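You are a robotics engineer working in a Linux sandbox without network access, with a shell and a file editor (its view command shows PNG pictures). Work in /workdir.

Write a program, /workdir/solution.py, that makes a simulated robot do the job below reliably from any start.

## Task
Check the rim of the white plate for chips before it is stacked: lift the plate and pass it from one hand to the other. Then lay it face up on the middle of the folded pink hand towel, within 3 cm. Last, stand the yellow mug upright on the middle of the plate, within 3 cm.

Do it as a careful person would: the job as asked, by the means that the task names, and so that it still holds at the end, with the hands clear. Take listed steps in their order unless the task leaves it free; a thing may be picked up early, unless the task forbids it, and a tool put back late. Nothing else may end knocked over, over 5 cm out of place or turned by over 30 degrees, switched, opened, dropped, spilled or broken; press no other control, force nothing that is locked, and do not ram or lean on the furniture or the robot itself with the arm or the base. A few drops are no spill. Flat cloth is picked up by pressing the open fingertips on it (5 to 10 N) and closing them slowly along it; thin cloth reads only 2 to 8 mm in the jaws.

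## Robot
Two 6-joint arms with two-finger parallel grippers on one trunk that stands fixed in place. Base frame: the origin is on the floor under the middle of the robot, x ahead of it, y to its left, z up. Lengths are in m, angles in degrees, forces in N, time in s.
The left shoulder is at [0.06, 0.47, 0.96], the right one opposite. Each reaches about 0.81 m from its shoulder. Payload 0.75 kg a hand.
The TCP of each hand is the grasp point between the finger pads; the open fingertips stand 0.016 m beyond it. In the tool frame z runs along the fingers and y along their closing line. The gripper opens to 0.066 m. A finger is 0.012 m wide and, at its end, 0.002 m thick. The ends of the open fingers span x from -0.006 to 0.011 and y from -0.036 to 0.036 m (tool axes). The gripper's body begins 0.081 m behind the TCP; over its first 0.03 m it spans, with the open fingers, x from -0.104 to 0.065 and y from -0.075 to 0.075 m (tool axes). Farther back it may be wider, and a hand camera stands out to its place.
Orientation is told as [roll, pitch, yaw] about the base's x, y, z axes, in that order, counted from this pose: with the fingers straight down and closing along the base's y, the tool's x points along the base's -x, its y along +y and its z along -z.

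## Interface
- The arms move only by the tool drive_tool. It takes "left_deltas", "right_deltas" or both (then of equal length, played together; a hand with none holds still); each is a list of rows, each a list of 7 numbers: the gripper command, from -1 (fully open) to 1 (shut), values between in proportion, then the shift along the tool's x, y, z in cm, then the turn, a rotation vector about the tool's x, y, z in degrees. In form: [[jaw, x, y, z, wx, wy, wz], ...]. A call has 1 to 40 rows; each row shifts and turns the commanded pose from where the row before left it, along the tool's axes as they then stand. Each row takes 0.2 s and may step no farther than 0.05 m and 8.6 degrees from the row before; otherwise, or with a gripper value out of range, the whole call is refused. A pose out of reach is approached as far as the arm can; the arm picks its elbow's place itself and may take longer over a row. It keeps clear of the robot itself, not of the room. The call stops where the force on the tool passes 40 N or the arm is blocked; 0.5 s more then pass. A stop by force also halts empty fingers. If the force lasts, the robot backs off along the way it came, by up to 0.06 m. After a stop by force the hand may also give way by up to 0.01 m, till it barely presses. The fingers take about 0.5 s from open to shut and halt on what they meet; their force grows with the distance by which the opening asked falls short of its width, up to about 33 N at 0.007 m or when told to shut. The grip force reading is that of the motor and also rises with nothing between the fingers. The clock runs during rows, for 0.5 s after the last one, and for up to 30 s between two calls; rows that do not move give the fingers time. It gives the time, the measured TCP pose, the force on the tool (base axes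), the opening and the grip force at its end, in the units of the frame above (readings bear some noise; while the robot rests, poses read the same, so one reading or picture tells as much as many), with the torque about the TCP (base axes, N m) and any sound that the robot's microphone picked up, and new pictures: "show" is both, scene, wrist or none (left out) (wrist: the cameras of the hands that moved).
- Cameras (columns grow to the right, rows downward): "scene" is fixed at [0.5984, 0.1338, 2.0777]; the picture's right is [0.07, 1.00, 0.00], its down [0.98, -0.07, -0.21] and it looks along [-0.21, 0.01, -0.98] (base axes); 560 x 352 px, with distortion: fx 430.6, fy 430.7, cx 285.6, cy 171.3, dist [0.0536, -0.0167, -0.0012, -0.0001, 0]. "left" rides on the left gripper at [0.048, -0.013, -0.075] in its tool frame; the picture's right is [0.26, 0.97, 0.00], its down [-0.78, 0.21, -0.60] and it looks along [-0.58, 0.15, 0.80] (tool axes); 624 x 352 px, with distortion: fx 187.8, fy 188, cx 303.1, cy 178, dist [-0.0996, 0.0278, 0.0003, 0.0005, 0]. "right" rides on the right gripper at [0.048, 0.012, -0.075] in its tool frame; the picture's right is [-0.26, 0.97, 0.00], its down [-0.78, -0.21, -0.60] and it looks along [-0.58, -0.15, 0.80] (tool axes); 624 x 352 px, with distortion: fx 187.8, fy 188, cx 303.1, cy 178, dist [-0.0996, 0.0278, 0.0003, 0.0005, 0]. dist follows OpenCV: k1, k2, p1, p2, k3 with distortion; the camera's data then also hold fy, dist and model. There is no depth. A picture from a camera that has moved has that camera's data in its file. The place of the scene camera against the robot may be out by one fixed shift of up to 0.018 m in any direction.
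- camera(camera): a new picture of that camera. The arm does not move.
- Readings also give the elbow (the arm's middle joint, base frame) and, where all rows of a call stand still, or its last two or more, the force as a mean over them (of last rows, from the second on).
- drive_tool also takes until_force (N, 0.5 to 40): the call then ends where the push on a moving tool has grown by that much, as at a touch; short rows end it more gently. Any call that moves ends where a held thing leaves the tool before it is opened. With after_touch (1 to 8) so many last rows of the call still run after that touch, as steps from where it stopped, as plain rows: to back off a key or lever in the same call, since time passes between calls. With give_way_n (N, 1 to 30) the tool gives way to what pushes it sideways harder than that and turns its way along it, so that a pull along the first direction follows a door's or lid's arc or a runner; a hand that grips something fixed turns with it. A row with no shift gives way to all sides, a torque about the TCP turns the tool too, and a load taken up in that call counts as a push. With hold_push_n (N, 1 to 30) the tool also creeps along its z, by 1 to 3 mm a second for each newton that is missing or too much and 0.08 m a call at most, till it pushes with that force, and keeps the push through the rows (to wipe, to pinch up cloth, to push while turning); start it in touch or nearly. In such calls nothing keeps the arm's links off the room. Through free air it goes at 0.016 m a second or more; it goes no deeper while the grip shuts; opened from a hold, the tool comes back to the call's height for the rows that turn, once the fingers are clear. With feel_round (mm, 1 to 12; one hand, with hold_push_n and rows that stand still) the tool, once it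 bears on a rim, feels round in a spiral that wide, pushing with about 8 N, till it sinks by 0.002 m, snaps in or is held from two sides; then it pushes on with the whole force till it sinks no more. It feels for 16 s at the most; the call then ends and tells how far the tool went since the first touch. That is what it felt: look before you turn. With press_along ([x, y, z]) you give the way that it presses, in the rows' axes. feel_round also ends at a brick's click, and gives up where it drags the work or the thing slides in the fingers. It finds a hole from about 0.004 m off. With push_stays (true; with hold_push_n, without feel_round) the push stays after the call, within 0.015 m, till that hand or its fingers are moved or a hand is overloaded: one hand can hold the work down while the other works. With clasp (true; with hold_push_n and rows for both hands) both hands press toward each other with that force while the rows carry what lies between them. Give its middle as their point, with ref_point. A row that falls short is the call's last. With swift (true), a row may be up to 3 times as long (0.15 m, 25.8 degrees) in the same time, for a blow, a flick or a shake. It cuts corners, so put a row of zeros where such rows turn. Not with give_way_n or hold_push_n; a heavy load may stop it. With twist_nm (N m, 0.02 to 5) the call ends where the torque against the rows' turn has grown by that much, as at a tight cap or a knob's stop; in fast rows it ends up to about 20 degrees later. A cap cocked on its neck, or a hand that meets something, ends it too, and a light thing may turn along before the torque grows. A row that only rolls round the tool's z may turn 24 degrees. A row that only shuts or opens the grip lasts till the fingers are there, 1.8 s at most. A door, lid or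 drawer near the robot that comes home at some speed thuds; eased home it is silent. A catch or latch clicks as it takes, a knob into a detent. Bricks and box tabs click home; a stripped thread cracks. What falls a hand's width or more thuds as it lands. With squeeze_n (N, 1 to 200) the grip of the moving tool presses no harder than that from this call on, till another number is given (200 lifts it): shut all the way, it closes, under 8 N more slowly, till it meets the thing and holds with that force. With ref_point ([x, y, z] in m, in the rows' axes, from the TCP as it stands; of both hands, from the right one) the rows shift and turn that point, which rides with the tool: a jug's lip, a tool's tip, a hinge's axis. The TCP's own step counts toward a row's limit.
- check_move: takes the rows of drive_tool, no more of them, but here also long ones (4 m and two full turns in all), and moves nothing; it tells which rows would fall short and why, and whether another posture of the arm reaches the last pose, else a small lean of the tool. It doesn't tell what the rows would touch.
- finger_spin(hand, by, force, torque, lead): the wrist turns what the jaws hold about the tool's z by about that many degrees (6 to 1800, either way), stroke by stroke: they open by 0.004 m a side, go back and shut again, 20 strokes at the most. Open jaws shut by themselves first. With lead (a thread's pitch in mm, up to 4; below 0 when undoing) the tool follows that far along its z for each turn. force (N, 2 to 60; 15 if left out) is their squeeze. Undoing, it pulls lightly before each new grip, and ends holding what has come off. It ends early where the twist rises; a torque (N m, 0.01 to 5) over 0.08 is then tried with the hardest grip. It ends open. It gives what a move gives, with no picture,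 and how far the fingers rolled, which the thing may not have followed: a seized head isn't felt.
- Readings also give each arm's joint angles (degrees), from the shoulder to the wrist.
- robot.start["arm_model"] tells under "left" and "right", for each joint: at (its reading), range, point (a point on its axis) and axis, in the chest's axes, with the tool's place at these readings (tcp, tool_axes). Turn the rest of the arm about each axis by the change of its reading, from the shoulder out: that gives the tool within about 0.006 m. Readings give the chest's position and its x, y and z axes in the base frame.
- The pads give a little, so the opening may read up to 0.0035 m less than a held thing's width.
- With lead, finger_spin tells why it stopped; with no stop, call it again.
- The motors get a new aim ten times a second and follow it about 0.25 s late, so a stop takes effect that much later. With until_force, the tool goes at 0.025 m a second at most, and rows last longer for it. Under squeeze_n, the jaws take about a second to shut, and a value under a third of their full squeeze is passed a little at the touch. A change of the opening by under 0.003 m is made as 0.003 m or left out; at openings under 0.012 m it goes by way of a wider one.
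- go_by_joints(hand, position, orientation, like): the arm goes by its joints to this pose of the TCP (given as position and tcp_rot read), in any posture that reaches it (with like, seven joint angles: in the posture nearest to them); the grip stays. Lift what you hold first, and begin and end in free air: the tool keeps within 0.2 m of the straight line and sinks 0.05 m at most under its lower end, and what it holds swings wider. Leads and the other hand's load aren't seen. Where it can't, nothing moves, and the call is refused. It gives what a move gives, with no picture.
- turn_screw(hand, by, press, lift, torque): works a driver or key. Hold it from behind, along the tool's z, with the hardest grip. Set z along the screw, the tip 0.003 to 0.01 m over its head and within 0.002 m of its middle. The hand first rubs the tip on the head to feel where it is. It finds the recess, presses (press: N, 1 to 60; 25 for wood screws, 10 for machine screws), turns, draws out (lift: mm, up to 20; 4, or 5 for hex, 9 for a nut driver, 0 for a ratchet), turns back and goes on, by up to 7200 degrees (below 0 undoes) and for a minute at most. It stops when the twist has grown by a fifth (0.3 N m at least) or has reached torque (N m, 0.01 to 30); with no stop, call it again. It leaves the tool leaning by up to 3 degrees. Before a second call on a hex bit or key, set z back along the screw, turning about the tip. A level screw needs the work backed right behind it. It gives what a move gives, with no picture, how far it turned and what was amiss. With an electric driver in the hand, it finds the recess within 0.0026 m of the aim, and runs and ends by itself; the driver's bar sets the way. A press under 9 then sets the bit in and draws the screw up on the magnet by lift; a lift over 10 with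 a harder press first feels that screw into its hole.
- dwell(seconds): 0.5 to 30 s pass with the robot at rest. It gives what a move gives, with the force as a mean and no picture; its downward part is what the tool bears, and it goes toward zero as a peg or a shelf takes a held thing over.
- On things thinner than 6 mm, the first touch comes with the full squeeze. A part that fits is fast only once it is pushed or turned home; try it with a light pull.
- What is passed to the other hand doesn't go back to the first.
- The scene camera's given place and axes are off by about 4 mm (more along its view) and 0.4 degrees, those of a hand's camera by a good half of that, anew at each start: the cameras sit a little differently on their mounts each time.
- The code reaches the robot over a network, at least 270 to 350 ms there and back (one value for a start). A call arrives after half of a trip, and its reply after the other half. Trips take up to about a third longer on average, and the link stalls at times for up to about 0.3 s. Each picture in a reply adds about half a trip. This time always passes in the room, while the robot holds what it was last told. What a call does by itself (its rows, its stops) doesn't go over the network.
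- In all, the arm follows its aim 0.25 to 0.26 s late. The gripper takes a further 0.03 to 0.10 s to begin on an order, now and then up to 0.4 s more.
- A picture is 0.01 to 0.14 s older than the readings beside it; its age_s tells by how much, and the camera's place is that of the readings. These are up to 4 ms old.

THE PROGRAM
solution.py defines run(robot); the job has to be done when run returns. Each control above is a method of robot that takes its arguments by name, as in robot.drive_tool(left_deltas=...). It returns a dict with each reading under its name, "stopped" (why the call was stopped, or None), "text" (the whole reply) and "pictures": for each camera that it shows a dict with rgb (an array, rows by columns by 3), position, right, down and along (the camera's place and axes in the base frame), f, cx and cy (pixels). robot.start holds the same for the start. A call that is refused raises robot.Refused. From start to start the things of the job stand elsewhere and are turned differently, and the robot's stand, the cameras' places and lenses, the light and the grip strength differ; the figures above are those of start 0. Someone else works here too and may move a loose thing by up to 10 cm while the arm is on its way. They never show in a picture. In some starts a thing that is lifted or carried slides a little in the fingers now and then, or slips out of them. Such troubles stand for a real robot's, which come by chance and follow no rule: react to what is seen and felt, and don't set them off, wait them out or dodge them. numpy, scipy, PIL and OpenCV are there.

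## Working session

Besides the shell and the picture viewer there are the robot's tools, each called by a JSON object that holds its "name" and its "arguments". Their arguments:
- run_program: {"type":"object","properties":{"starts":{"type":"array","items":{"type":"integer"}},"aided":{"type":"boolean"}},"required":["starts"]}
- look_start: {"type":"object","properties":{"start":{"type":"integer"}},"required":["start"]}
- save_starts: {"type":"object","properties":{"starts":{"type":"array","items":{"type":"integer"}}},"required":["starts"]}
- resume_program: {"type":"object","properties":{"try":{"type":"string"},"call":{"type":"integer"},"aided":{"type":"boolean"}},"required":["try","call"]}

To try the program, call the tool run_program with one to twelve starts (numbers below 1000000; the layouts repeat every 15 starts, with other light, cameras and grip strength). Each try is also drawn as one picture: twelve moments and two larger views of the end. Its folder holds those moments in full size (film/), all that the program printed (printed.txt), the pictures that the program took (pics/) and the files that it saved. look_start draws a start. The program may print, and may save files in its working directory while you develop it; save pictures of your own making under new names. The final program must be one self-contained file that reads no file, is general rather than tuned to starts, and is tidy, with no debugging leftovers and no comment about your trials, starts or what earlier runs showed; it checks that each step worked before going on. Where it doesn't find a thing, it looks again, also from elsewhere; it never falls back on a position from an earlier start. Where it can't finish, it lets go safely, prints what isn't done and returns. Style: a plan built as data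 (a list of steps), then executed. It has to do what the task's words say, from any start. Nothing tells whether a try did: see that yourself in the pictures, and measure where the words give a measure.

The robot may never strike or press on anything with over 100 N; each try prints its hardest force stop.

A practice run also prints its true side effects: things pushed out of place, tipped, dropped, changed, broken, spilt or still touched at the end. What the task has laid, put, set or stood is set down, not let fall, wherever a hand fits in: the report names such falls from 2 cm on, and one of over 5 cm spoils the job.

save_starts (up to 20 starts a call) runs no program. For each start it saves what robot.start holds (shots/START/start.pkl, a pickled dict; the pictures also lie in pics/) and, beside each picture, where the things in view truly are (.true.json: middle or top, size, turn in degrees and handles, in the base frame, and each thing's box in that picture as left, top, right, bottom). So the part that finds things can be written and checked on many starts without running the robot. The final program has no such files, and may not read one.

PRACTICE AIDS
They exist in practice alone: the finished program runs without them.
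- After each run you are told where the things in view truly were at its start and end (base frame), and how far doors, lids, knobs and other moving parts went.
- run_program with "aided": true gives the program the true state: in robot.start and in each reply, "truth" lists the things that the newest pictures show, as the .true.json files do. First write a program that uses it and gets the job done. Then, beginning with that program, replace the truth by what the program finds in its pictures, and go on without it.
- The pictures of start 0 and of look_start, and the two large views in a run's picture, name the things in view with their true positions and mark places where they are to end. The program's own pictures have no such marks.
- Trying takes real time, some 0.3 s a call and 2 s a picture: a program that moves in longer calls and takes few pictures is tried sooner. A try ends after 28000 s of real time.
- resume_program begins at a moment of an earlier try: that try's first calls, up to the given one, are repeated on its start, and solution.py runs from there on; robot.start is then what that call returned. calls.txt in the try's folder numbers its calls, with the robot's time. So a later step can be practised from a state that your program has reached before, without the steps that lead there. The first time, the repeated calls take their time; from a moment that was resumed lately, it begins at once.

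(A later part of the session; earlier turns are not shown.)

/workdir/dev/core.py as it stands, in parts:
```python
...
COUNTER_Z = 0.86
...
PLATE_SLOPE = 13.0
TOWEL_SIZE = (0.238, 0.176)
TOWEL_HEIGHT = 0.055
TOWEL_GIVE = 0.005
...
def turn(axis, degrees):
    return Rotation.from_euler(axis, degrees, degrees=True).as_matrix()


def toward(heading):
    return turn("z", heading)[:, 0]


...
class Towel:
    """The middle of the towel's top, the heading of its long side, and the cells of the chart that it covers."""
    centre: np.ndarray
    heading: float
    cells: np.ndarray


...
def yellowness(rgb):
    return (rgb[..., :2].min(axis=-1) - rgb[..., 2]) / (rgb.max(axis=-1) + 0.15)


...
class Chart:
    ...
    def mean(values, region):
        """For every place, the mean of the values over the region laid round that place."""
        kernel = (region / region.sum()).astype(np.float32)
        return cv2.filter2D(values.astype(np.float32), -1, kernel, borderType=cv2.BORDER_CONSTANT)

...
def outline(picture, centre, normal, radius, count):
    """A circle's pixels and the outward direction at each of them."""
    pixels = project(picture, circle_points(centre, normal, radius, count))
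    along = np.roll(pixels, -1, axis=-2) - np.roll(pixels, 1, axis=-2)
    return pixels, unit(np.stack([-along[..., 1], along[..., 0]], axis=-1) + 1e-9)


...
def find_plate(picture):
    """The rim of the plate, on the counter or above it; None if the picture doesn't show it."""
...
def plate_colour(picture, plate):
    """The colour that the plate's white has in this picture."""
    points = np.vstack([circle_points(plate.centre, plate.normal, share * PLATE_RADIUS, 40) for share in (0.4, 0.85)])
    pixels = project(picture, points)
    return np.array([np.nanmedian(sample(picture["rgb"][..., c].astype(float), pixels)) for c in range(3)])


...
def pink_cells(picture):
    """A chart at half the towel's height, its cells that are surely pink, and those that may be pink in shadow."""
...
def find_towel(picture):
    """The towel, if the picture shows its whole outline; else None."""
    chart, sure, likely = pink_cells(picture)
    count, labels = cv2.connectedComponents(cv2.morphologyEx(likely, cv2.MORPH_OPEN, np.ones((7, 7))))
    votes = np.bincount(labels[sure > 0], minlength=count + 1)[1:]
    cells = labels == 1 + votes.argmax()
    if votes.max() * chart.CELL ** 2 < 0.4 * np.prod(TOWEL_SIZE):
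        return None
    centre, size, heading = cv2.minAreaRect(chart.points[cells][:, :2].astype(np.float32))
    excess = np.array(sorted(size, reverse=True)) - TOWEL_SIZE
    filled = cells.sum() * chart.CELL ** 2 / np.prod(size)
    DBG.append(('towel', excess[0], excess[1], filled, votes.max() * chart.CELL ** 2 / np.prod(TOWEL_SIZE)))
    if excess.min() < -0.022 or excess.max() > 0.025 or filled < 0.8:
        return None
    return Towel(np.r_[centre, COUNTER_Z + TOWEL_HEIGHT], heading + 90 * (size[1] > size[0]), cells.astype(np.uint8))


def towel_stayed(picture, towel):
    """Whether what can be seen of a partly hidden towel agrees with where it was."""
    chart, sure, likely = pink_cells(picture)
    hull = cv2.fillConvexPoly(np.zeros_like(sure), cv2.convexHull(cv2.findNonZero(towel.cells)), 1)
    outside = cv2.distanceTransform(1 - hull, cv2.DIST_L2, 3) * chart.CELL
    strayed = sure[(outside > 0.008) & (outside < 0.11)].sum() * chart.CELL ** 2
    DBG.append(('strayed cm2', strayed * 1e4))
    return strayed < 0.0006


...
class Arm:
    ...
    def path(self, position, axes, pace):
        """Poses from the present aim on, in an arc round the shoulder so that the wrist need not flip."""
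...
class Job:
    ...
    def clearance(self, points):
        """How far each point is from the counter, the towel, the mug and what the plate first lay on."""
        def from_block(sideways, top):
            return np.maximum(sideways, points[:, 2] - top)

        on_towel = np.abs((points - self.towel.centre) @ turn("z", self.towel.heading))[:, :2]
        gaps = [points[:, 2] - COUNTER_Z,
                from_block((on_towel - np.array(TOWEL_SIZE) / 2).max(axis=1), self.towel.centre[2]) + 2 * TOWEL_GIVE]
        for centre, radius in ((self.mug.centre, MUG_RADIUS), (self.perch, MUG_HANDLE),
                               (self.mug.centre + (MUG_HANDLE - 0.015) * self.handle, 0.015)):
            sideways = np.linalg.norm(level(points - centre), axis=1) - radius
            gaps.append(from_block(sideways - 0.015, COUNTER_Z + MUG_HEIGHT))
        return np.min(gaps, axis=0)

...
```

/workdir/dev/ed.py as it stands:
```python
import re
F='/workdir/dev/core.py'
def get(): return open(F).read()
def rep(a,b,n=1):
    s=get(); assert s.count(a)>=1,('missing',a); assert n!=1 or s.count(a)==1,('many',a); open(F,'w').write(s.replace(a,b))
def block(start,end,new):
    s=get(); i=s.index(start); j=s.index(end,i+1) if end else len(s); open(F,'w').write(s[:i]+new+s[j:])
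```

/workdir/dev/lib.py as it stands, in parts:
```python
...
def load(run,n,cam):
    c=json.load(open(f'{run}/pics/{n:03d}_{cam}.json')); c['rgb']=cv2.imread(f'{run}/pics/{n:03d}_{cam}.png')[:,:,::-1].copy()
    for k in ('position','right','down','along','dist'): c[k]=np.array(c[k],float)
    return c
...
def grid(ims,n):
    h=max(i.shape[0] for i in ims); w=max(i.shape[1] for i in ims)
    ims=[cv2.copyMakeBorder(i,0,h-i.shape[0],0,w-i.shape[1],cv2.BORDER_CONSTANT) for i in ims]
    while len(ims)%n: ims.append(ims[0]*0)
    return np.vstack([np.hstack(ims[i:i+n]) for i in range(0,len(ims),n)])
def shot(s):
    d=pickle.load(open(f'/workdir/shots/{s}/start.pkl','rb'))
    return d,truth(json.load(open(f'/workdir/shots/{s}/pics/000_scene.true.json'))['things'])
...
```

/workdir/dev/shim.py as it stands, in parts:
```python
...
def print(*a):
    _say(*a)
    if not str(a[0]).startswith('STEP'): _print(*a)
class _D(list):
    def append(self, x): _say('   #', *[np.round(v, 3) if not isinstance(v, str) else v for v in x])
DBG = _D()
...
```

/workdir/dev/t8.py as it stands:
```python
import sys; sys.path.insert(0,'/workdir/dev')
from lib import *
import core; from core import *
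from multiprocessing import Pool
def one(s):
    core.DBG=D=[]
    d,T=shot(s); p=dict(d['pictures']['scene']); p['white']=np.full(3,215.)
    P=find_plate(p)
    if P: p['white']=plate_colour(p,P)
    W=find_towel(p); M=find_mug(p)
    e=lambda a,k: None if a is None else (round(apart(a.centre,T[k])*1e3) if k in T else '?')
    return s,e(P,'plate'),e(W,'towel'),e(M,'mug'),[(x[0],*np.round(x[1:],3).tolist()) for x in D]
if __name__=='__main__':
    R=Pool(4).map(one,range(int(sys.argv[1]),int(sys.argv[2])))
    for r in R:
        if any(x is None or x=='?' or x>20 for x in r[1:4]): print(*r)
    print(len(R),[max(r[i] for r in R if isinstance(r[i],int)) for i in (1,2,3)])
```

View /tmp/v.png

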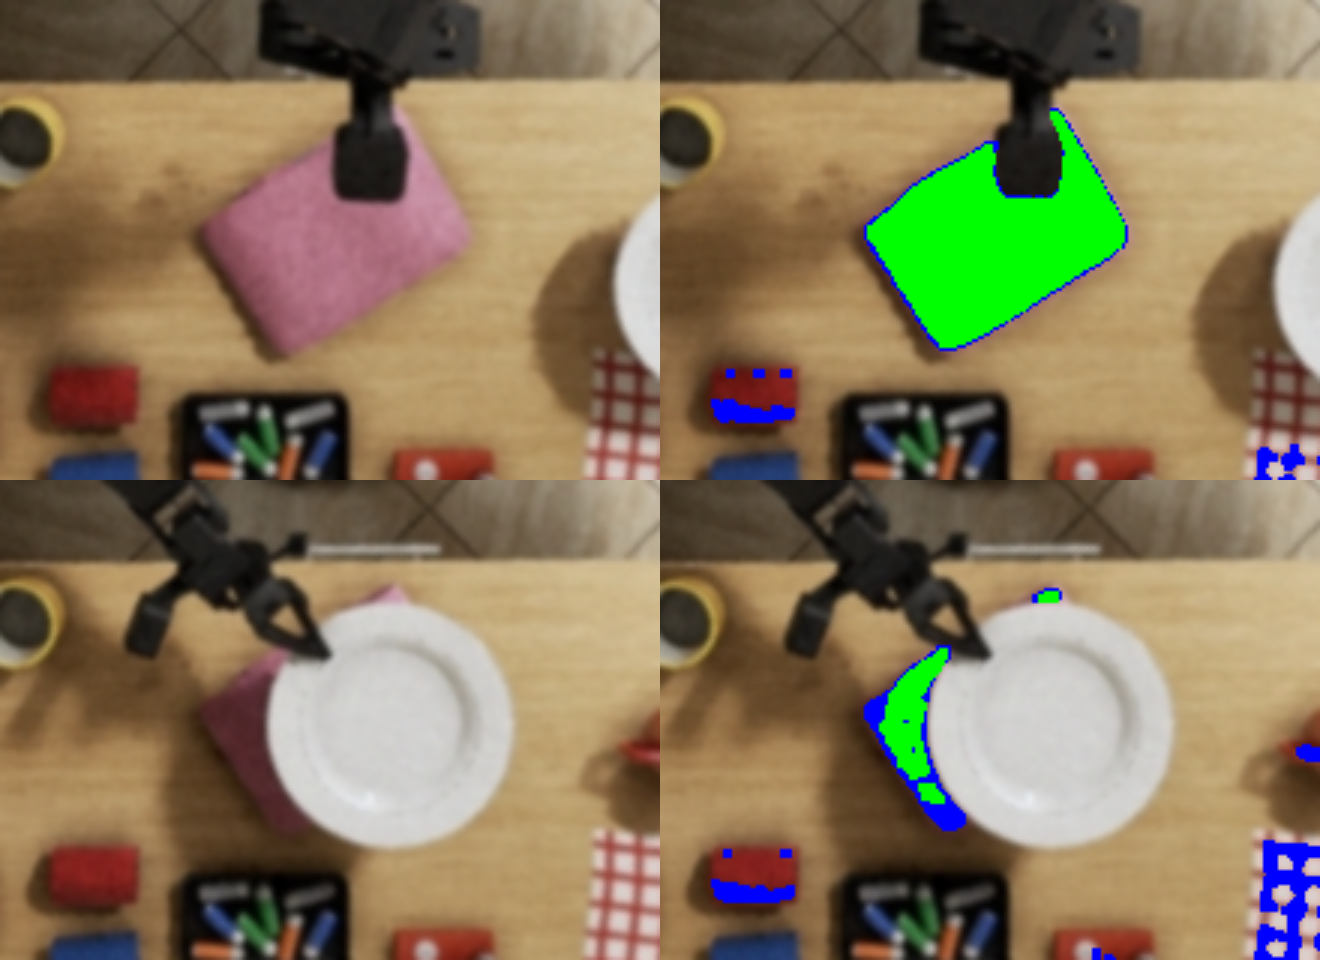

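```bash
cd /workdir/dev; cat > e4.py <<'EOF'
from ed import *
rep('''    """The middle of the towel's top, the heading of its long side, and the cells of the chart that it covers."""
    centre: np.ndarray
    heading: float
    cells: np.ndarray
''','''    """The middle of the towel's top and the heading of its long side."""
    centre: np.ndarray
    heading: float

    def outside(self, points):
        """How far each point lies outside the towel's outline."""
        return (np.abs((points - self.centre) @ turn("z", self.heading))[..., :2] - TOWEL_SIZE / 2).max(axis=-1)
''')
rep('TOWEL_SIZE = (0.238, 0.176)','TOWEL_SIZE = np.array([0.238, 0.176])')
rep(', cells.astype(np.uint8))\n',')\n')
block('    chart, sure, likely = pink_cells(picture)\n    hull','    DBG.append((\'strayed','''    chart, sure, _ = pink_cells(picture)
    outside = towel.outside(chart.points)
    strayed = sure[(outside > 0.008) & (outside < 0.11)].sum() * chart.CELL ** 2
''')
rep('''        on_towel = np.abs((points - self.towel.centre) @ turn("z", self.towel.heading))[:, :2]
        gaps = [points[:, 2] - COUNTER_Z,
                from_block((on_towel - np.array(TOWEL_SIZE) / 2).max(axis=1), self.towel.centre[2]) + 2 * TOWEL_GIVE]
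''','''        gaps = [points[:, 2] - COUNTER_Z, from_block(self.towel.outside(points), self.towel.centre[2]) + 2 * TOWEL_GIVE]
''')
EOF
python e4.py
cat > s4.py <<'EOF'
import sys,glob,re; sys.path.insert(0,'/workdir/dev')
from lib import *
import core; from core import *
core.DBG=D=[]
A=[];B=[]
for run in sorted(sum([glob.glob('/workdir/runs/'+g) for g in sys.argv[1:]],[])):
    L={n:(kw,r) for n,name,kw,r in pickle.load(open(f'{run}/log.pkl','rb')) if name=='camera'}
    p=dict(L[1][1]['pictures']['scene']); P=find_plate(p); white=plate_colour(p,P); W=None
    for l in open(f'{run}/trace.txt'):
        if ' cam scene' in l: n=int(l.split()[0]); p=dict(L[n][1]['pictures']['scene'],white=white)
        if '# towel' in l: W=find_towel(p) or W
        if '# strayed' in l:
            towel_stayed(p,W); A.append((round(D[-1][1],1),run[-8:],n)); last=p
    for h in range(0,360,45):
        towel_stayed(last,Towel(W.centre+0.03*toward(h),W.heading)); B.append(D[-1][1])
print(sorted(A)[-6:],len(A)); print(np.percentile(B,[0,5,25,50]))
EOF
python s4.py '012_*' '013_*' '014_*'; python - <<'EOF'
import pickle,numpy as np
d=pickle.load(open('/workdir/shots/0/start.pkl','rb'))
m=d['arm_model']['right']
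for k in m: print(k,np.round(np.array(m[k],float),3).tolist())
EOF
```

```text
[(np.float64(0.0), 'start110', 66), (np.float64(0.0), 'start110', 99), (np.float64(0.0), 'start111', 35), (np.float64(0.0), 'start111', 37), (np.float64(0.0), 'start111', 56), (np.float64(0.0), 'start111', 86)] 137
[0.   0.72 2.61 4.68]
at [60.65, 28.55, 0.0, 29.34, 0.02, 122.87, 60.58]
range [[-175.0, 175.0], [-104.0, 70.0], [0.0, 0.0], [2.0, 178.0], [-175.0, 175.0], [-105.0, 126.0], [-175.0, 175.0]]
point [[0.06, -0.47, -0.048], [0.06, -0.47, 0.0], [0.06, -0.47, 0.0], [0.156, -0.299, 0.235], [0.239, -0.152, 0.341], [0.28, -0.078, 0.394], [0.28, -0.079, 0.29]]
axis [[0.0, 0.0, 1.0], [-0.872, 0.49, 0.0], [0.0, 0.0, 0.0], [-0.872, 0.49, 0.0], [0.415, 0.738, 0.532], [-0.872, 0.49, 0.0], [-0.007, -0.011, -1.0]]
slides [0.0, 0.0, 0.0, 0.0, 0.0, 0.0, 0.0]
tcp [0.279, -0.08, 0.195]
tool_axes [[-1.0, -0.0, 0.006], [-0.0, 1.0, -0.011], [-0.006, -0.011, -1.0]]
```

```bash
cd /workdir/dev; python - <<'EOF'
from ed import *
rep('return strayed < 0.0006','return strayed < 0.0003')
EOF
df -h /workdir | tail -1; du -sh ../runs ../shots
```

```text
/dev/vda        252G  3.8G   78G   5% /
2.2G	../runs
167M	../shots
```

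{"name": "save_starts", "arguments": {"starts": [60,61,62,63,64,65,66,67,68,69,70,71,72,73,74,75,76,77,78,79]}}

```text
shots/60: start.pkl, pics/000_scene.true.json, pics/000_right.true.json, pics/000_left.true.json
shots/61: start.pkl, pics/000_scene.true.json, pics/000_right.true.json, pics/000_left.true.json
shots/62: start.pkl, pics/000_scene.true.json, pics/000_right.true.json, pics/000_left.true.json
shots/63: start.pkl, pics/000_scene.true.json, pics/000_right.true.json, pics/000_left.true.json
shots/64: start.pkl, pics/000_scene.true.json, pics/000_right.true.json, pics/000_left.true.json
shots/65: start.pkl, pics/000_scene.true.json, pics/000_right.true.json, pics/000_left.true.json
shots/66: start.pkl, pics/000_scene.true.json, pics/000_right.true.json, pics/000_left.true.json
shots/67: start.pkl, pics/000_scene.true.json, pics/000_right.true.json, pics/000_left.true.json
shots/68: start.pkl, pics/000_scene.true.json, pics/000_right.true.json, pics/000_left.true.json
shots/69: start.pkl, pics/000_scene.true.json, pics/000_right.true.json, pics/000_left.true.json
shots/70: start.pkl, pics/000_scene.true.json, pics/000_right.true.json, pics/000_left.true.json
shots/71: start.pkl, pics/000_scene.true.json, pics/000_right.true.json, pics/000_left.true.json
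shots/72: start.pkl, pics/000_scene.true.json, pics/000_right.true.json, pics/000_left.true.json
shots/73: start.pkl, pics/000_scene.true.json, pics/000_right.true.json, pics/000_left.true.json
shots/74: start.pkl, pics/000_scene.true.json, pics/000_right.true.json, pics/000_left.true.json
shots/75: start.pkl, pics/000_scene.true.json, pics/000_right.true.json, pics/000_left.true.json
shots/76: start.pkl, pics/000_scene.true.json, pics/000_right.true.json, pics/000_left.true.json
shots/77: start.pkl, pics/000_scene.true.json, pics/000_right.true.json, pics/000_left.true.json
shots/78: start.pkl, pics/000_scene.true.json, pics/000_right.true.json, pics/000_left.true.json
shots/79: start.pkl, pics/000_scene.true.json, pics/000_right.true.json, pics/000_left.true.json
```

{"name": "save_starts", "arguments": {"starts": [80,81,82,83,84,85,86,87,88,89,90,91,92,93,94,95,96,97,98,99]}}

```text
shots/80: start.pkl, pics/000_scene.true.json, pics/000_right.true.json, pics/000_left.true.json
shots/81: start.pkl, pics/000_scene.true.json, pics/000_right.true.json, pics/000_left.true.json
shots/82: start.pkl, pics/000_scene.true.json, pics/000_right.true.json, pics/000_left.true.json
shots/83: start.pkl, pics/000_scene.true.json, pics/000_right.true.json, pics/000_left.true.json
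shots/84: start.pkl, pics/000_scene.true.json, pics/000_right.true.json, pics/000_left.true.json
shots/85: start.pkl, pics/000_scene.true.json, pics/000_right.true.json, pics/000_left.true.json
shots/86: start.pkl, pics/000_scene.true.json, pics/000_right.true.json, pics/000_left.true.json
shots/87: start.pkl, pics/000_scene.true.json, pics/000_right.true.json, pics/000_left.true.json
shots/88: start.pkl, pics/000_scene.true.json, pics/000_right.true.json, pics/000_left.true.json
shots/89: start.pkl, pics/000_scene.true.json, pics/000_right.true.json, pics/000_left.true.json
shots/90: start.pkl, pics/000_scene.true.json, pics/000_right.true.json, pics/000_left.true.json
shots/91: start.pkl, pics/000_scene.true.json, pics/000_right.true.json, pics/000_left.true.json
shots/92: start.pkl, pics/000_scene.true.json, pics/000_right.true.json, pics/000_left.true.json
shots/93: start.pkl, pics/000_scene.true.json, pics/000_right.true.json, pics/000_left.true.json
shots/94: start.pkl, pics/000_scene.true.json, pics/000_right.true.json, pics/000_left.true.json
shots/95: start.pkl, pics/000_scene.true.json, pics/000_right.true.json, pics/000_left.true.json
shots/96: start.pkl, pics/000_scene.true.json, pics/000_right.true.json, pics/000_left.true.json
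shots/97: start.pkl, pics/000_scene.true.json, pics/000_right.true.json, pics/000_left.true.json
shots/98: start.pkl, pics/000_scene.true.json, pics/000_right.true.json, pics/000_left.true.json
shots/99: start.pkl, pics/000_scene.true.json, pics/000_right.true.json, pics/000_left.true.json
```

```bash
cd /workdir/dev; sed -i 's/x>20 for/x>30 for/' t8.py; cat >> t8.py <<'EOF'
    for nm in ('plate','mug'):
        print(nm,sorted((x[1],x[2],r[0]) for r in R for x in r[4] if x[0]==nm)[:6])
EOF
python t8.py 0 100
cat > t9.py <<'EOF'
import sys; sys.path.insert(0,'/workdir/dev')
from lib import *
import core; from core import *
core.DBG=[]
R=[]
for s in range(100):
    d,T=shot(s); row=[s]
    for c in ('scene','left','right'):
        g=d['pictures'][c]['rgb'].astype(np.float32); m=g.max(2)>60
        row+=[round(float(np.percentile(g.mean(2),90))),round(float((g.min(2)>245).mean()),2),round(float(np.median(yellowness(g/255)[m])),2)]
    R.append(row)
R=np.array(R)
for i,n in enumerate('s90 sClip sY l90 lClip lY r90 rClip rY'.split(),1):
    o=np.argsort(R[:,i]); print(n,[(int(R[k,0]),float(R[k,i])) for k in (*o[:3],*o[-3:])])
EOF
python t9.py
```

```text
44 25 23 32 [('plate', 0.996, 1.0), ('towel', 0.001, -0.004, 0.936, 0.866), ('mug', 0.8, 0.817)]
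77 None None 11 [('plate', 0.416, 0.267), ('towel', -0.003, -0.024, 0.871, 0.721), ('mug', 0.948, 0.9)]
94 14 None 22 [('plate', 0.802, 0.858), ('towel', -0.006, -0.01, 0.787, 0.653), ('mug', 0.808, 0.783)]
100 [25, 27, 32]
plate [(0.416, 0.267, 77), (0.561, 0.892, 26), (0.618, 0.842, 55), (0.734, 0.742, 82), (0.749, 0.808, 86), (0.77, 0.867, 41)]
mug [(0.573, 0.467, 24), (0.584, 0.6, 23), (0.613, 0.642, 69), (0.62, 0.825, 84), (0.635, 0.583, 54), (0.641, 0.567, 83)]
s90 [(84, 161.0), (14, 163.0), (52, 170.0), (33, 238.0), (10, 241.0), (12, 250.0)]
sClip [(0, 0.0), (1, 0.0), (2, 0.0), (33, 0.05), (10, 0.06), (12, 0.08)]
sY [(77, -0.03), (15, 0.05), (41, 0.06), (57, 0.17), (95, 0.18), (17, 0.22)]
l90 [(84, 146.0), (36, 156.0), (14, 159.0), (77, 245.0), (78, 246.0), (70, 254.0)]
lClip [(0, 0.0), (1, 0.0), (3, 0.0), (4, 0.05), (15, 0.06), (70, 0.18)]
lY [(70, 0.06), (15, 0.08), (72, 0.08), (59, 0.18), (83, 0.19), (17, 0.21)]
r90 [(55, 141.0), (71, 141.0), (69, 144.0), (13, 223.0), (34, 223.0), (39, 228.0)]
rClip [(0, 0.0), (1, 0.0), (2, 0.0), (86, 0.01), (34, 0.02), (13, 0.02)]
rY [(72, 0.02), (58, 0.03), (15, 0.04), (47, 0.17), (2, 0.18), (17, 0.2)]
```

```bash
cd /workdir/dev; python - <<'EOF'
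from lib import *
ims=[]
for s in (77,94,26,12):
    im=cv2.resize(shot(s)[0]['pictures']['scene']['rgb'][:,:,::-1].copy(),None,fx=1.2,fy=1.2); cv2.putText(im,str(s),(5,15),0,.5,(0,0,255)); ims.append(im)
cv2.imwrite('/tmp/v.png',grid(ims,2))
EOF
cat core.py shim.py > ../solution.py
```

```text
(no output)
```

View /tmp/v.png

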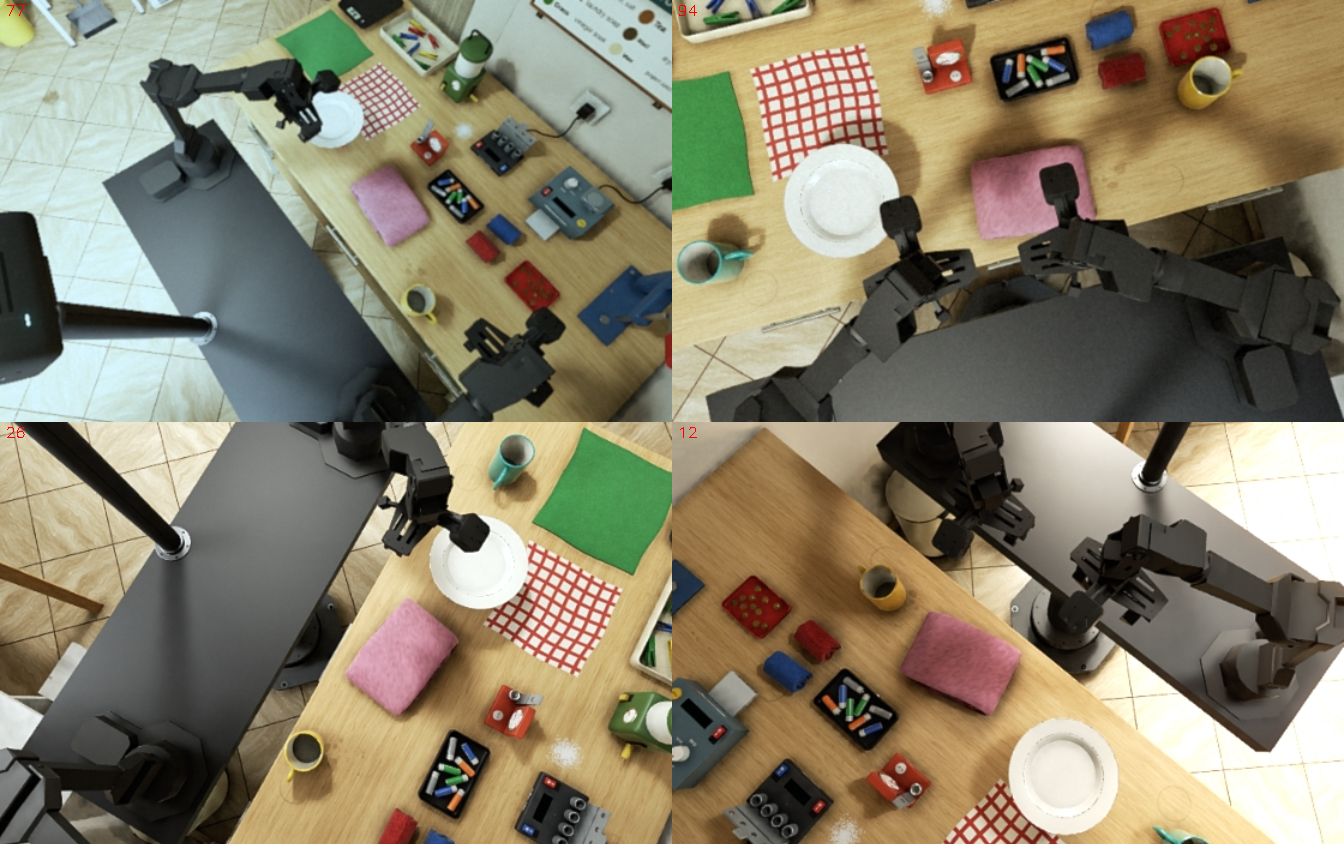

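{"name": "run_program", "arguments": {"starts": [77,94,70,84,72,55,78,95,69,82], "aided": true}}

```text
start 77: the program ran to its end; ended at 240 s after 172 calls; force stops 0; side effects: none; picture: runs/017_start77/film.png
truly, at the start (base frame, m): plate middle [0.46, 0.27, 0.967], turned -90.0 degrees; folded hand towel middle [0.456, -0.045, 0.888], turned 82.0 degrees; mug middle [0.319, -0.337, 0.908], turned -90.0 degrees; mug middle [0.46, 0.251, 0.908], turned -90.0 degrees; stud press lever middle [0.654, -0.67, 1.127], turned to -0.0 degrees (shut 0.0, open 28.0); press stud middle [0.59, -0.522, 0.866], turned -90.0 degrees; rolled socks middle [0.586, -0.32, 0.883]; stud tray middle [0.62, -0.49, 0.866], turned -90.0 degrees
truly, at the end (base frame, m): plate middle [0.445, -0.049, 0.924], turned -128.0 degrees; folded hand towel middle [0.456, -0.045, 0.886], turned 82.0 degrees; mug middle [0.319, -0.337, 0.908], turned -90.0 degrees; mug middle [0.42, 0.531, 0.908], turned -90.0 degrees; mug middle [0.46, 0.251, 0.908], turned -90.0 degrees; stud press lever middle [0.654, -0.67, 1.127], turned to -0.0 degrees (shut 0.0, open 28.0); rolled socks middle [0.586, -0.32, 0.883]; stud tray middle [0.62, -0.49, 0.866], turned -90.0 degrees; left bench drawer middle [0.472, 0.474, 0.721], slid to 0.0 (shut 0.0, open 0.328); right bench drawer middle [0.472, -0.539, 0.721], slid to 0.0 (shut 0.0, open 0.328); stud press ram middle [0.71, -0.67, 0.994], slid to -0.0 (shut 0.0, open 0.046)
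truly, parts that move: stud press lever turns from 0 (shut) to 28 (open) degrees: -0 at the start, -0 to -0 on the way, -0 at the end; left bench drawer slides from 0 (shut) to 328 (open) mm: 0 at the start, 0 to 0 on the way, 0 at the end; battery tester contact arm turns from 0 (shut) to 95 (open) degrees: 95 at the start, 95 to 95 on the way, 95 at the end; battery tester test button slides from 0 (shut) to 2 (open) mm: -0 at the start, -0 to -0 on the way, -0 at the end; middle bench drawer slides from 0 (shut) to 328 (open) mm: 0 at the start, 0 to 0 on the way, 0 at the end; right bench drawer slides from 0 (shut) to 328 (open) mm: 0 at the start, 0 to 0 on the way, 0 at the end; stud press ram slides from 0 (shut) to 46 (open) mm: -0 at the start, -0 to -0 on the way, -0 at the end
fetch the mug: the right hand's camera doesn't show the mug's rim
fetch the mug: the right hand's camera doesn't show the mug's rim
fetch the mug: the right hand's camera doesn't show the mug's rim
fetch the mug: the right hand's camera doesn't show the mug's rim
fetch the mug: the right hand's camera doesn't show the mug's rim
fetch the mug: the right hand's camera doesn't show the mug's rim
fetch the mug: the right hand's camera doesn't show the mug's rim
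fetch the mug: the right hand's camera doesn't show the mug's rim
Not done: fetch the mug; stand the mug on the plate

start 94: the program ran to its end; ended at 132 s after 88 calls; force stops 0; side effects: none; picture: runs/017_start94/film.png
truly, at the start (base frame, m): plate middle [0.46, 0.22, 0.967], turned -90.0 degrees; folded hand towel middle [0.396, -0.128, 0.888], turned 84.0 degrees; mug middle [0.51, -0.53, 0.908], turned -90.0 degrees; mug middle [0.46, 0.201, 0.908], turned -90.0 degrees
truly, at the end (base frame, m): plate middle [0.398, -0.124, 0.917], turned -118.0 degrees; folded hand towel middle [0.396, -0.128, 0.882], turned 84.0 degrees; mug middle [0.409, -0.131, 0.958], turned -47.0 degrees; mug middle [0.42, 0.481, 0.908], turned -90.0 degrees; rolled socks middle [0.585, -0.37, 0.883]; mug middle [0.46, 0.201, 0.908], turned -90.0 degrees; press stud middle [0.59, -0.508, 0.866], turned -90.0 degrees; press stud middle [0.597, -0.54, 0.866], turned -90.0 degrees; press stud middle [0.59, -0.572, 0.866], turned -90.0 degrees; press stud middle [0.612, -0.564, 0.866], turned -90.0 degrees; stud tray middle [0.62, -0.54, 0.866], turned -90.0 degrees; press stud middle [0.626, -0.529, 0.866], turned -90.0 degrees; stud press lever middle [0.654, -0.72, 1.127], turned to -0.0 degrees (shut 0.0, open 28.0); press stud middle [0.626, -0.547, 0.866], turned -90.0 degrees; press stud middle [0.64, -0.493, 0.866], turned -90.0 degrees; press stud middle [0.627, -0.58, 0.866], turned -90.0 degrees
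truly, parts that move: left bench drawer slides from 0 (shut) to 328 (open) mm: 0 at the start, 0 to 0 on the way, 0 at the end; battery tester contact arm turns from 0 (shut) to 95 (open) degrees: 95 at the start, 95 to 95 on the way, 95 at the end; battery tester test button slides from 0 (shut) to 2 (open) mm: -0 at the start, -0 to -0 on the way, -0 at the end; middle bench drawer slides from 0 (shut) to 328 (open) mm: 0 at the start, 0 to 0 on the way, 0 at the end; right bench drawer slides from 0 (shut) to 328 (open) mm: 0 at the start, 0 to 0 on the way, 0 at the end; stud press lever turns from 0 (shut) to 28 (open) degrees: -0 at the start, -0 to -0 on the way, -0 at the end
The plate lies 0.4 cm from the towel's middle, the mug stands 1.3 cm from the plate's middle.
Done.

start 70: the program ran to its end; ended at 125 s after 84 calls; force stops 0; side effects: none; picture: runs/017_start70/film.png
truly, at the start (base frame, m): plate middle [0.51, 0.27, 0.967], turned -90.0 degrees; folded hand towel middle [0.448, -0.01, 0.888], turned 24.0 degrees; mug middle [0.452, -0.255, 0.908], turned -90.0 degrees; mug middle [0.51, 0.251, 0.908], turned -90.0 degrees
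truly, at the end (base frame, m): plate middle [0.452, -0.001, 0.917], turned -125.0 degrees; folded hand towel middle [0.451, -0.006, 0.882], turned 25.0 degrees; mug middle [0.449, -0.014, 0.957], turned -78.0 degrees; mug middle [0.47, 0.531, 0.908], turned -90.0 degrees; mug middle [0.51, 0.251, 0.908], turned -90.0 degrees; felt pads drawer middle [0.52, -0.755, 1.311], slid to 0.0 (shut 0.0, open 0.105); press stud middle [0.64, -0.458, 0.866], turned -90.0 degrees; press stud middle [0.64, -0.522, 0.866], turned -90.0 degrees; press stud middle [0.647, -0.49, 0.866], turned -90.0 degrees; stud press lever middle [0.704, -0.67, 1.127], turned to -0.0 degrees (shut 0.0, open 28.0); rolled socks middle [0.635, -0.32, 0.883]; press stud middle [0.662, -0.514, 0.866], turned -90.0 degrees; stud tray middle [0.67, -0.49, 0.866], turned -90.0 degrees; press stud middle [0.676, -0.497, 0.866], turned -90.0 degrees
truly, parts that move: left bench drawer slides from 0 (shut) to 328 (open) mm: 0 at the start, 0 to 0 on the way, 0 at the end; battery tester contact arm turns from 0 (shut) to 95 (open) degrees: 95 at the start, 95 to 95 on the way, 95 at the end; battery tester test button slides from 0 (shut) to 2 (open) mm: -0 at the start, -0 to -0 on the way, -0 at the end; middle bench drawer slides from 0 (shut) to 328 (open) mm: 0 at the start, 0 to 0 on the way, 0 at the end; felt pads drawer slides from 0 (shut) to 105 (open) mm: 0 at the start, 0 to 0 on the way, 0 at the end; stud press lever turns from 0 (shut) to 28 (open) degrees: -0 at the start, -0 to -0 on the way, -0 at the end
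The plate lies 1.1 cm from the towel's middle, the mug stands 1.3 cm from the plate's middle.
Done.

start 84: the program ran to its end; ended at 130 s after 86 calls; force stops 0; side effects: none; picture: runs/017_start84/film.png
truly, at the start (base frame, m): plate middle [0.56, 0.32, 0.967], turned -90.0 degrees; folded hand towel middle [0.522, -0.04, 0.888], turned -41.0 degrees; mug middle [0.486, -0.39, 0.908], turned -90.0 degrees; mug middle [0.52, 0.581, 0.908], turned -90.0 degrees
truly, at the end (base frame, m): plate middle [0.523, -0.038, 0.919], turned -122.0 degrees; folded hand towel middle [0.522, -0.04, 0.884], turned -41.0 degrees; mug middle [0.531, -0.045, 0.96], turned -38.0 degrees; mug middle [0.52, 0.581, 0.908], turned -90.0 degrees; thimbles drawer middle [0.07, -0.684, 1.103], slid to 0.0 (shut 0.0, open 0.117); curtain rings drawer middle [0.07, -0.684, 1.019], slid to 0.0 (shut 0.0, open 0.117); mug middle [0.56, 0.301, 0.908], turned -90.0 degrees; chalk drawer middle [-0.03, -0.684, 1.103], slid to 0.0 (shut 0.0, open 0.117); toggles drawer middle [-0.03, -0.684, 1.019], slid to 0.0 (shut 0.0, open 0.117); stud press lever middle [0.754, -0.62, 1.127], turned to -0.0 degrees (shut 0.0, open 28.0)
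truly, parts that move: left bench drawer slides from 0 (shut) to 328 (open) mm: 0 at the start, 0 to 0 on the way, 0 at the end; battery tester contact arm turns from 0 (shut) to 95 (open) degrees: 95 at the start, 95 to 95 on the way, 95 at the end; middle bench drawer slides from 0 (shut) to 328 (open) mm: 0 at the start, 0 to 0 on the way, 0 at the end; battery tester test button slides from 0 (shut) to 2 (open) mm: -0 at the start, -0 to -0 on the way, -0 at the end; thimbles drawer slides from 0 (shut) to 117 (open) mm: 0 at the start, 0 to 0 on the way, 0 at the end; grey thread drawer slides from 0 (shut) to 117 (open) mm: 0 at the start, 0 to 0 on the way, 0 at the end; curtain rings drawer slides from 0 (shut) to 117 (open) mm: 0 at the start, 0 to 0 on the way, 0 at the end; chalk drawer slides from 0 (shut) to 117 (open) mm: 0 at the start, 0 to 0 on the way, 0 at the end
The plate lies 0.4 cm from the towel's middle, the mug stands 0.8 cm from the plate's middle.
Done.

start 72: the program ran to its end; ended at 127 s after 91 calls; force stops 0; side effects: none; picture: runs/017_start72/film.png
truly, at the start (base frame, m): plate middle [0.51, 0.27, 0.967], turned -90.0 degrees; folded hand towel middle [0.47, -0.046, 0.888], turned 105.0 degrees; mug middle [0.456, -0.298, 0.908], turned -90.0 degrees
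truly, at the end (base frame, m): plate middle [0.476, -0.033, 0.919], turned -121.0 degrees; folded hand towel middle [0.47, -0.046, 0.884], turned 105.0 degrees; mug middle [0.484, -0.051, 0.96], turned -63.0 degrees; mug middle [0.47, 0.531, 0.908], turned -90.0 degrees; mug middle [0.51, 0.251, 0.908], turned -90.0 degrees; stud press lever middle [0.704, -0.67, 1.127], turned to -0.0 degrees (shut 0.0, open 28.0); rolled socks middle [0.635, -0.32, 0.883]; stud tray middle [0.67, -0.49, 0.866], turned -90.0 degrees
truly, parts that move: left bench drawer slides from 0 (shut) to 328 (open) mm: 0 at the start, 0 to 0 on the way, 0 at the end; battery tester contact arm turns from 0 (shut) to 95 (open) degrees: 95 at the start, 95 to 95 on the way, 95 at the end; battery tester test button slides from 0 (shut) to 2 (open) mm: -0 at the start, -0 to -0 on the way, -0 at the end; middle bench drawer slides from 0 (shut) to 328 (open) mm: 0 at the start, 0 to 0 on the way, 0 at the end; stud press lever turns from 0 (shut) to 28 (open) degrees: -0 at the start, -0 to -0 on the way, -0 at the end
The plate lies 1.3 cm from the towel's middle, the mug stands 1.9 cm from the plate's middle.
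Done.

start 55: the program ran to its end; ended at 122 s after 87 calls; force stops 0; side effects: none; picture: runs/017_start55/film.png
truly, at the start (base frame, m): plate middle [0.51, 0.27, 0.967], turned -90.0 degrees; folded hand towel middle [0.448, -0.01, 0.888], turned 24.0 degrees; mug middle [0.452, -0.255, 0.908], turned -90.0 degrees; mug middle [0.51, 0.251, 0.908], turned -90.0 degrees
truly, at the end (base frame, m): plate middle [0.445, -0.006, 0.917], turned -123.0 degrees; folded hand towel middle [0.452, -0.005, 0.882], turned 25.0 degrees; mug middle [0.446, -0.004, 0.957], turned -52.0 degrees; mug middle [0.47, 0.531, 0.908], turned -90.0 degrees; mug middle [0.51, 0.251, 0.908], turned -90.0 degrees; press stud middle [0.64, -0.522, 0.866], turned -90.0 degrees; press stud middle [0.647, -0.49, 0.866], turned -90.0 degrees; stud press lever middle [0.704, -0.67, 1.127], turned to -0.0 degrees (shut 0.0, open 28.0); rolled socks middle [0.636, -0.32, 0.883]; press stud middle [0.662, -0.514, 0.866], turned -90.0 degrees; stud tray middle [0.67, -0.49, 0.866], turned -90.0 degrees; press stud middle [0.676, -0.479, 0.866], turned -90.0 degrees; press stud middle [0.676, -0.497, 0.866], turned -90.0 degrees; press stud middle [0.678, -0.53, 0.866], turned -90.0 degrees
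truly, parts that move: left bench drawer slides from 0 (shut) to 328 (open) mm: 0 at the start, 0 to 0 on the way, 0 at the end; battery tester contact arm turns from 0 (shut) to 95 (open) degrees: 95 at the start, 95 to 95 on the way, 95 at the end; battery tester test button slides from 0 (shut) to 2 (open) mm: -0 at the start, -0 to -0 on the way, -0 at the end; middle bench drawer slides from 0 (shut) to 328 (open) mm: 0 at the start, 0 to 0 on the way, 0 at the end; stud press lever turns from 0 (shut) to 28 (open) degrees: -0 at the start, -0 to -0 on the way, -0 at the end
The plate lies 0.3 cm from the towel's middle, the mug stands 1.7 cm from the plate's middle.
Done.

start 78: the program ran to its end; ended at 123 s after 87 calls; force stops 0; side effects: none; picture: runs/017_start78/film.png
truly, at the start (base frame, m): plate middle [0.51, 0.32, 0.967], turned -90.0 degrees; folded hand towel middle [0.455, 0.055, 0.888], turned -172.0 degrees; mug middle [0.492, -0.306, 0.908], turned -90.0 degrees; mug middle [0.51, 0.301, 0.908], turned -90.0 degrees; stud press lever middle [0.704, -0.62, 1.127], turned to -0.0 degrees (shut 0.0, open 28.0)
truly, at the end (base frame, m): plate middle [0.452, 0.058, 0.919], turned -104.0 degrees; folded hand towel middle [0.456, 0.056, 0.883], turned -172.0 degrees; mug middle [0.45, 0.06, 0.959], turned -60.0 degrees; mug middle [0.47, 0.581, 0.908], turned -90.0 degrees; mug middle [0.51, 0.301, 0.908], turned -90.0 degrees; stud press lever middle [0.704, -0.62, 1.127], turned to -0.0 degrees (shut 0.0, open 28.0); stud tray middle [0.67, -0.44, 0.866], turned -90.0 degrees; rolled socks middle [0.636, -0.27, 0.883]
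truly, parts that move: stud press lever turns from 0 (shut) to 28 (open) degrees: -0 at the start, -0 to -0 on the way, -0 at the end; left bench drawer slides from 0 (shut) to 328 (open) mm: 0 at the start, 0 to 0 on the way, 0 at the end; battery tester contact arm turns from 0 (shut) to 95 (open) degrees: 95 at the start, 95 to 95 on the way, 95 at the end; middle bench drawer slides from 0 (shut) to 328 (open) mm: 0 at the start, 0 to 0 on the way, 0 at the end; battery tester test button slides from 0 (shut) to 2 (open) mm: -0 at the start, -0 to -0 on the way, -0 at the end; curtain rings drawer slides from 0 (shut) to 117 (open) mm: 0 at the start, 0 to 0 on the way, 0 at the end
The plate lies 0.4 cm from the towel's middle, the mug stands 2.4 cm from the plate's middle.
Done.

start 95: the program ran to its end; ended at 130 s after 90 calls; force stops 0; side effects: none; picture: runs/017_start95/film.png
truly, at the start (base frame, m): plate middle [0.51, 0.27, 0.967], turned -90.0 degrees; folded hand towel middle [0.478, -0.077, 0.888], turned 121.0 degrees; mug middle [0.38, -0.408, 0.908], turned -90.0 degrees; mug middle [0.47, 0.531, 0.908], turned -90.0 degrees
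truly, at the end (base frame, m): plate middle [0.478, -0.065, 0.919], turned -118.0 degrees; folded hand towel middle [0.478, -0.077, 0.883], turned 121.0 degrees; mug middle [0.472, -0.077, 0.959], turned -73.0 degrees; mug middle [0.47, 0.531, 0.908], turned -90.0 degrees; mug middle [0.51, 0.251, 0.908], turned -90.0 degrees; stud press lever middle [0.704, -0.67, 1.127], turned to -0.0 degrees (shut 0.0, open 28.0); rolled socks middle [0.635, -0.32, 0.883]; stud tray middle [0.67, -0.49, 0.866], turned -90.0 degrees
truly, parts that move: left bench drawer slides from 0 (shut) to 328 (open) mm: 0 at the start, 0 to 0 on the way, 0 at the end; battery tester contact arm turns from 0 (shut) to 95 (open) degrees: 95 at the start, 95 to 95 on the way, 95 at the end; battery tester test button slides from 0 (shut) to 2 (open) mm: -0 at the start, -0 to -0 on the way, -0 at the end; middle bench drawer slides from 0 (shut) to 328 (open) mm: 0 at the start, 0 to 0 on the way, 0 at the end; right bench drawer slides from 0 (shut) to 328 (open) mm: 0 at the start, 0 to 0 on the way, 0 at the end; stud press lever turns from 0 (shut) to 28 (open) degrees: -0 at the start, -0 to -0 on the way, -0 at the end
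The plate lies 1.1 cm from the towel's middle, the mug stands 1.2 cm from the plate's middle.
Done.

start 69: the program ran to its end; ended at 130 s after 88 calls; force stops 0; side effects: none; picture: runs/017_start69/film.png
truly, at the start (base frame, m): plate middle [0.56, 0.32, 0.967], turned -90.0 degrees; folded hand towel middle [0.522, -0.04, 0.888], turned -41.0 degrees; mug middle [0.486, -0.39, 0.908], turned -90.0 degrees; mug middle [0.52, 0.581, 0.908], turned -90.0 degrees
truly, at the end (base frame, m): plate middle [0.523, -0.036, 0.918], turned -122.0 degrees; folded hand towel middle [0.522, -0.04, 0.883], turned -41.0 degrees; mug middle [0.53, -0.046, 0.958], turned -47.0 degrees; mug middle [0.52, 0.581, 0.908], turned -90.0 degrees; mug middle [0.56, 0.301, 0.908], turned -90.0 degrees; stud press lever middle [0.754, -0.62, 1.127], turned to -0.0 degrees (shut 0.0, open 28.0)
truly, parts that move: left bench drawer slides from 0 (shut) to 328 (open) mm: 0 at the start, 0 to 0 on the way, 0 at the end; battery tester contact arm turns from 0 (shut) to 95 (open) degrees: 95 at the start, 95 to 95 on the way, 95 at the end; middle bench drawer slides from 0 (shut) to 328 (open) mm: 0 at the start, 0 to 0 on the way, 0 at the end; battery tester test button slides from 0 (shut) to 2 (open) mm: -0 at the start, -0 to -0 on the way, -0 at the end; right bench drawer slides from 0 (shut) to 328 (open) mm: 0 at the start, 0 to 0 on the way, 0 at the end; stud press lever turns from 0 (shut) to 28 (open) degrees: -0 at the start, -0 to -0 on the way, -0 at the end
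The plate lies 0.4 cm from the towel's middle, the mug stands 0.2 cm from the plate's middle.
Done.

start 82: the program ran to its end; ended at 137 s after 90 calls; force stops 0; side effects: none; picture: runs/017_start82/film.png
truly, at the start (base frame, m): plate middle [0.51, 0.27, 0.967], turned -90.0 degrees; folded hand towel middle [0.483, -0.125, 0.888], turned -5.0 degrees; mug middle [0.382, -0.433, 0.908], turned -90.0 degrees; mug middle [0.51, 0.251, 0.908], turned -90.0 degrees
truly, at the end (base frame, m): plate middle [0.491, -0.117, 0.917], turned -146.0 degrees; folded hand towel middle [0.483, -0.125, 0.883], turned -5.0 degrees; mug middle [0.494, -0.13, 0.958], turned -57.0 degrees; mug middle [0.47, 0.531, 0.908], turned -90.0 degrees; mug middle [0.51, 0.251, 0.908], turned -90.0 degrees; felt pads drawer middle [0.52, -0.755, 1.311], slid to 0.0 (shut 0.0, open 0.105); stud press lever middle [0.704, -0.67, 1.127], turned to -0.0 degrees (shut 0.0, open 28.0); rolled socks middle [0.636, -0.32, 0.883]; curtain rings drawer middle [0.02, -0.734, 1.019], slid to 0.0 (shut 0.0, open 0.117); stud tray middle [0.67, -0.49, 0.866], turned -90.0 degrees
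truly, parts that move: left bench drawer slides from 0 (shut) to 328 (open) mm: 0 at the start, 0 to 0 on the way, 0 at the end; battery tester contact arm turns from 0 (shut) to 95 (open) degrees: 95 at the start, 95 to 95 on the way, 95 at the end; battery tester test button slides from 0 (shut) to 2 (open) mm: -0 at the start, -0 to -0 on the way, -0 at the end; middle bench drawer slides from 0 (shut) to 328 (open) mm: 0 at the start, 0 to 0 on the way, 0 at the end; stud press lever turns from 0 (shut) to 28 (open) degrees: -0 at the start, -0 to -0 on the way, -0 at the end; right bench drawer slides from 0 (shut) to 328 (open) mm: 0 at the start, 0 to 0 on the way, 0 at the end; felt pads drawer slides from 0 (shut) to 105 (open) mm: 0 at the start, 0 to 0 on the way, 0 at the end; curtain rings drawer slides from 0 (shut) to 117 (open) mm: 0 at the start, 0 to 0 on the way, 0 at the end
The plate lies 1.0 cm from the towel's middle, the mug stands 1.4 cm from the plate's middle.
Done.
```

```bash
cd /workdir/dev; python summ.py '015_*'; grep -h glaze ../runs/015_*/trace.txt | awk '{printf "%s ",$3}'
```

```text
grep: ../runs/015_*/trace.txt: No such file or directory
```

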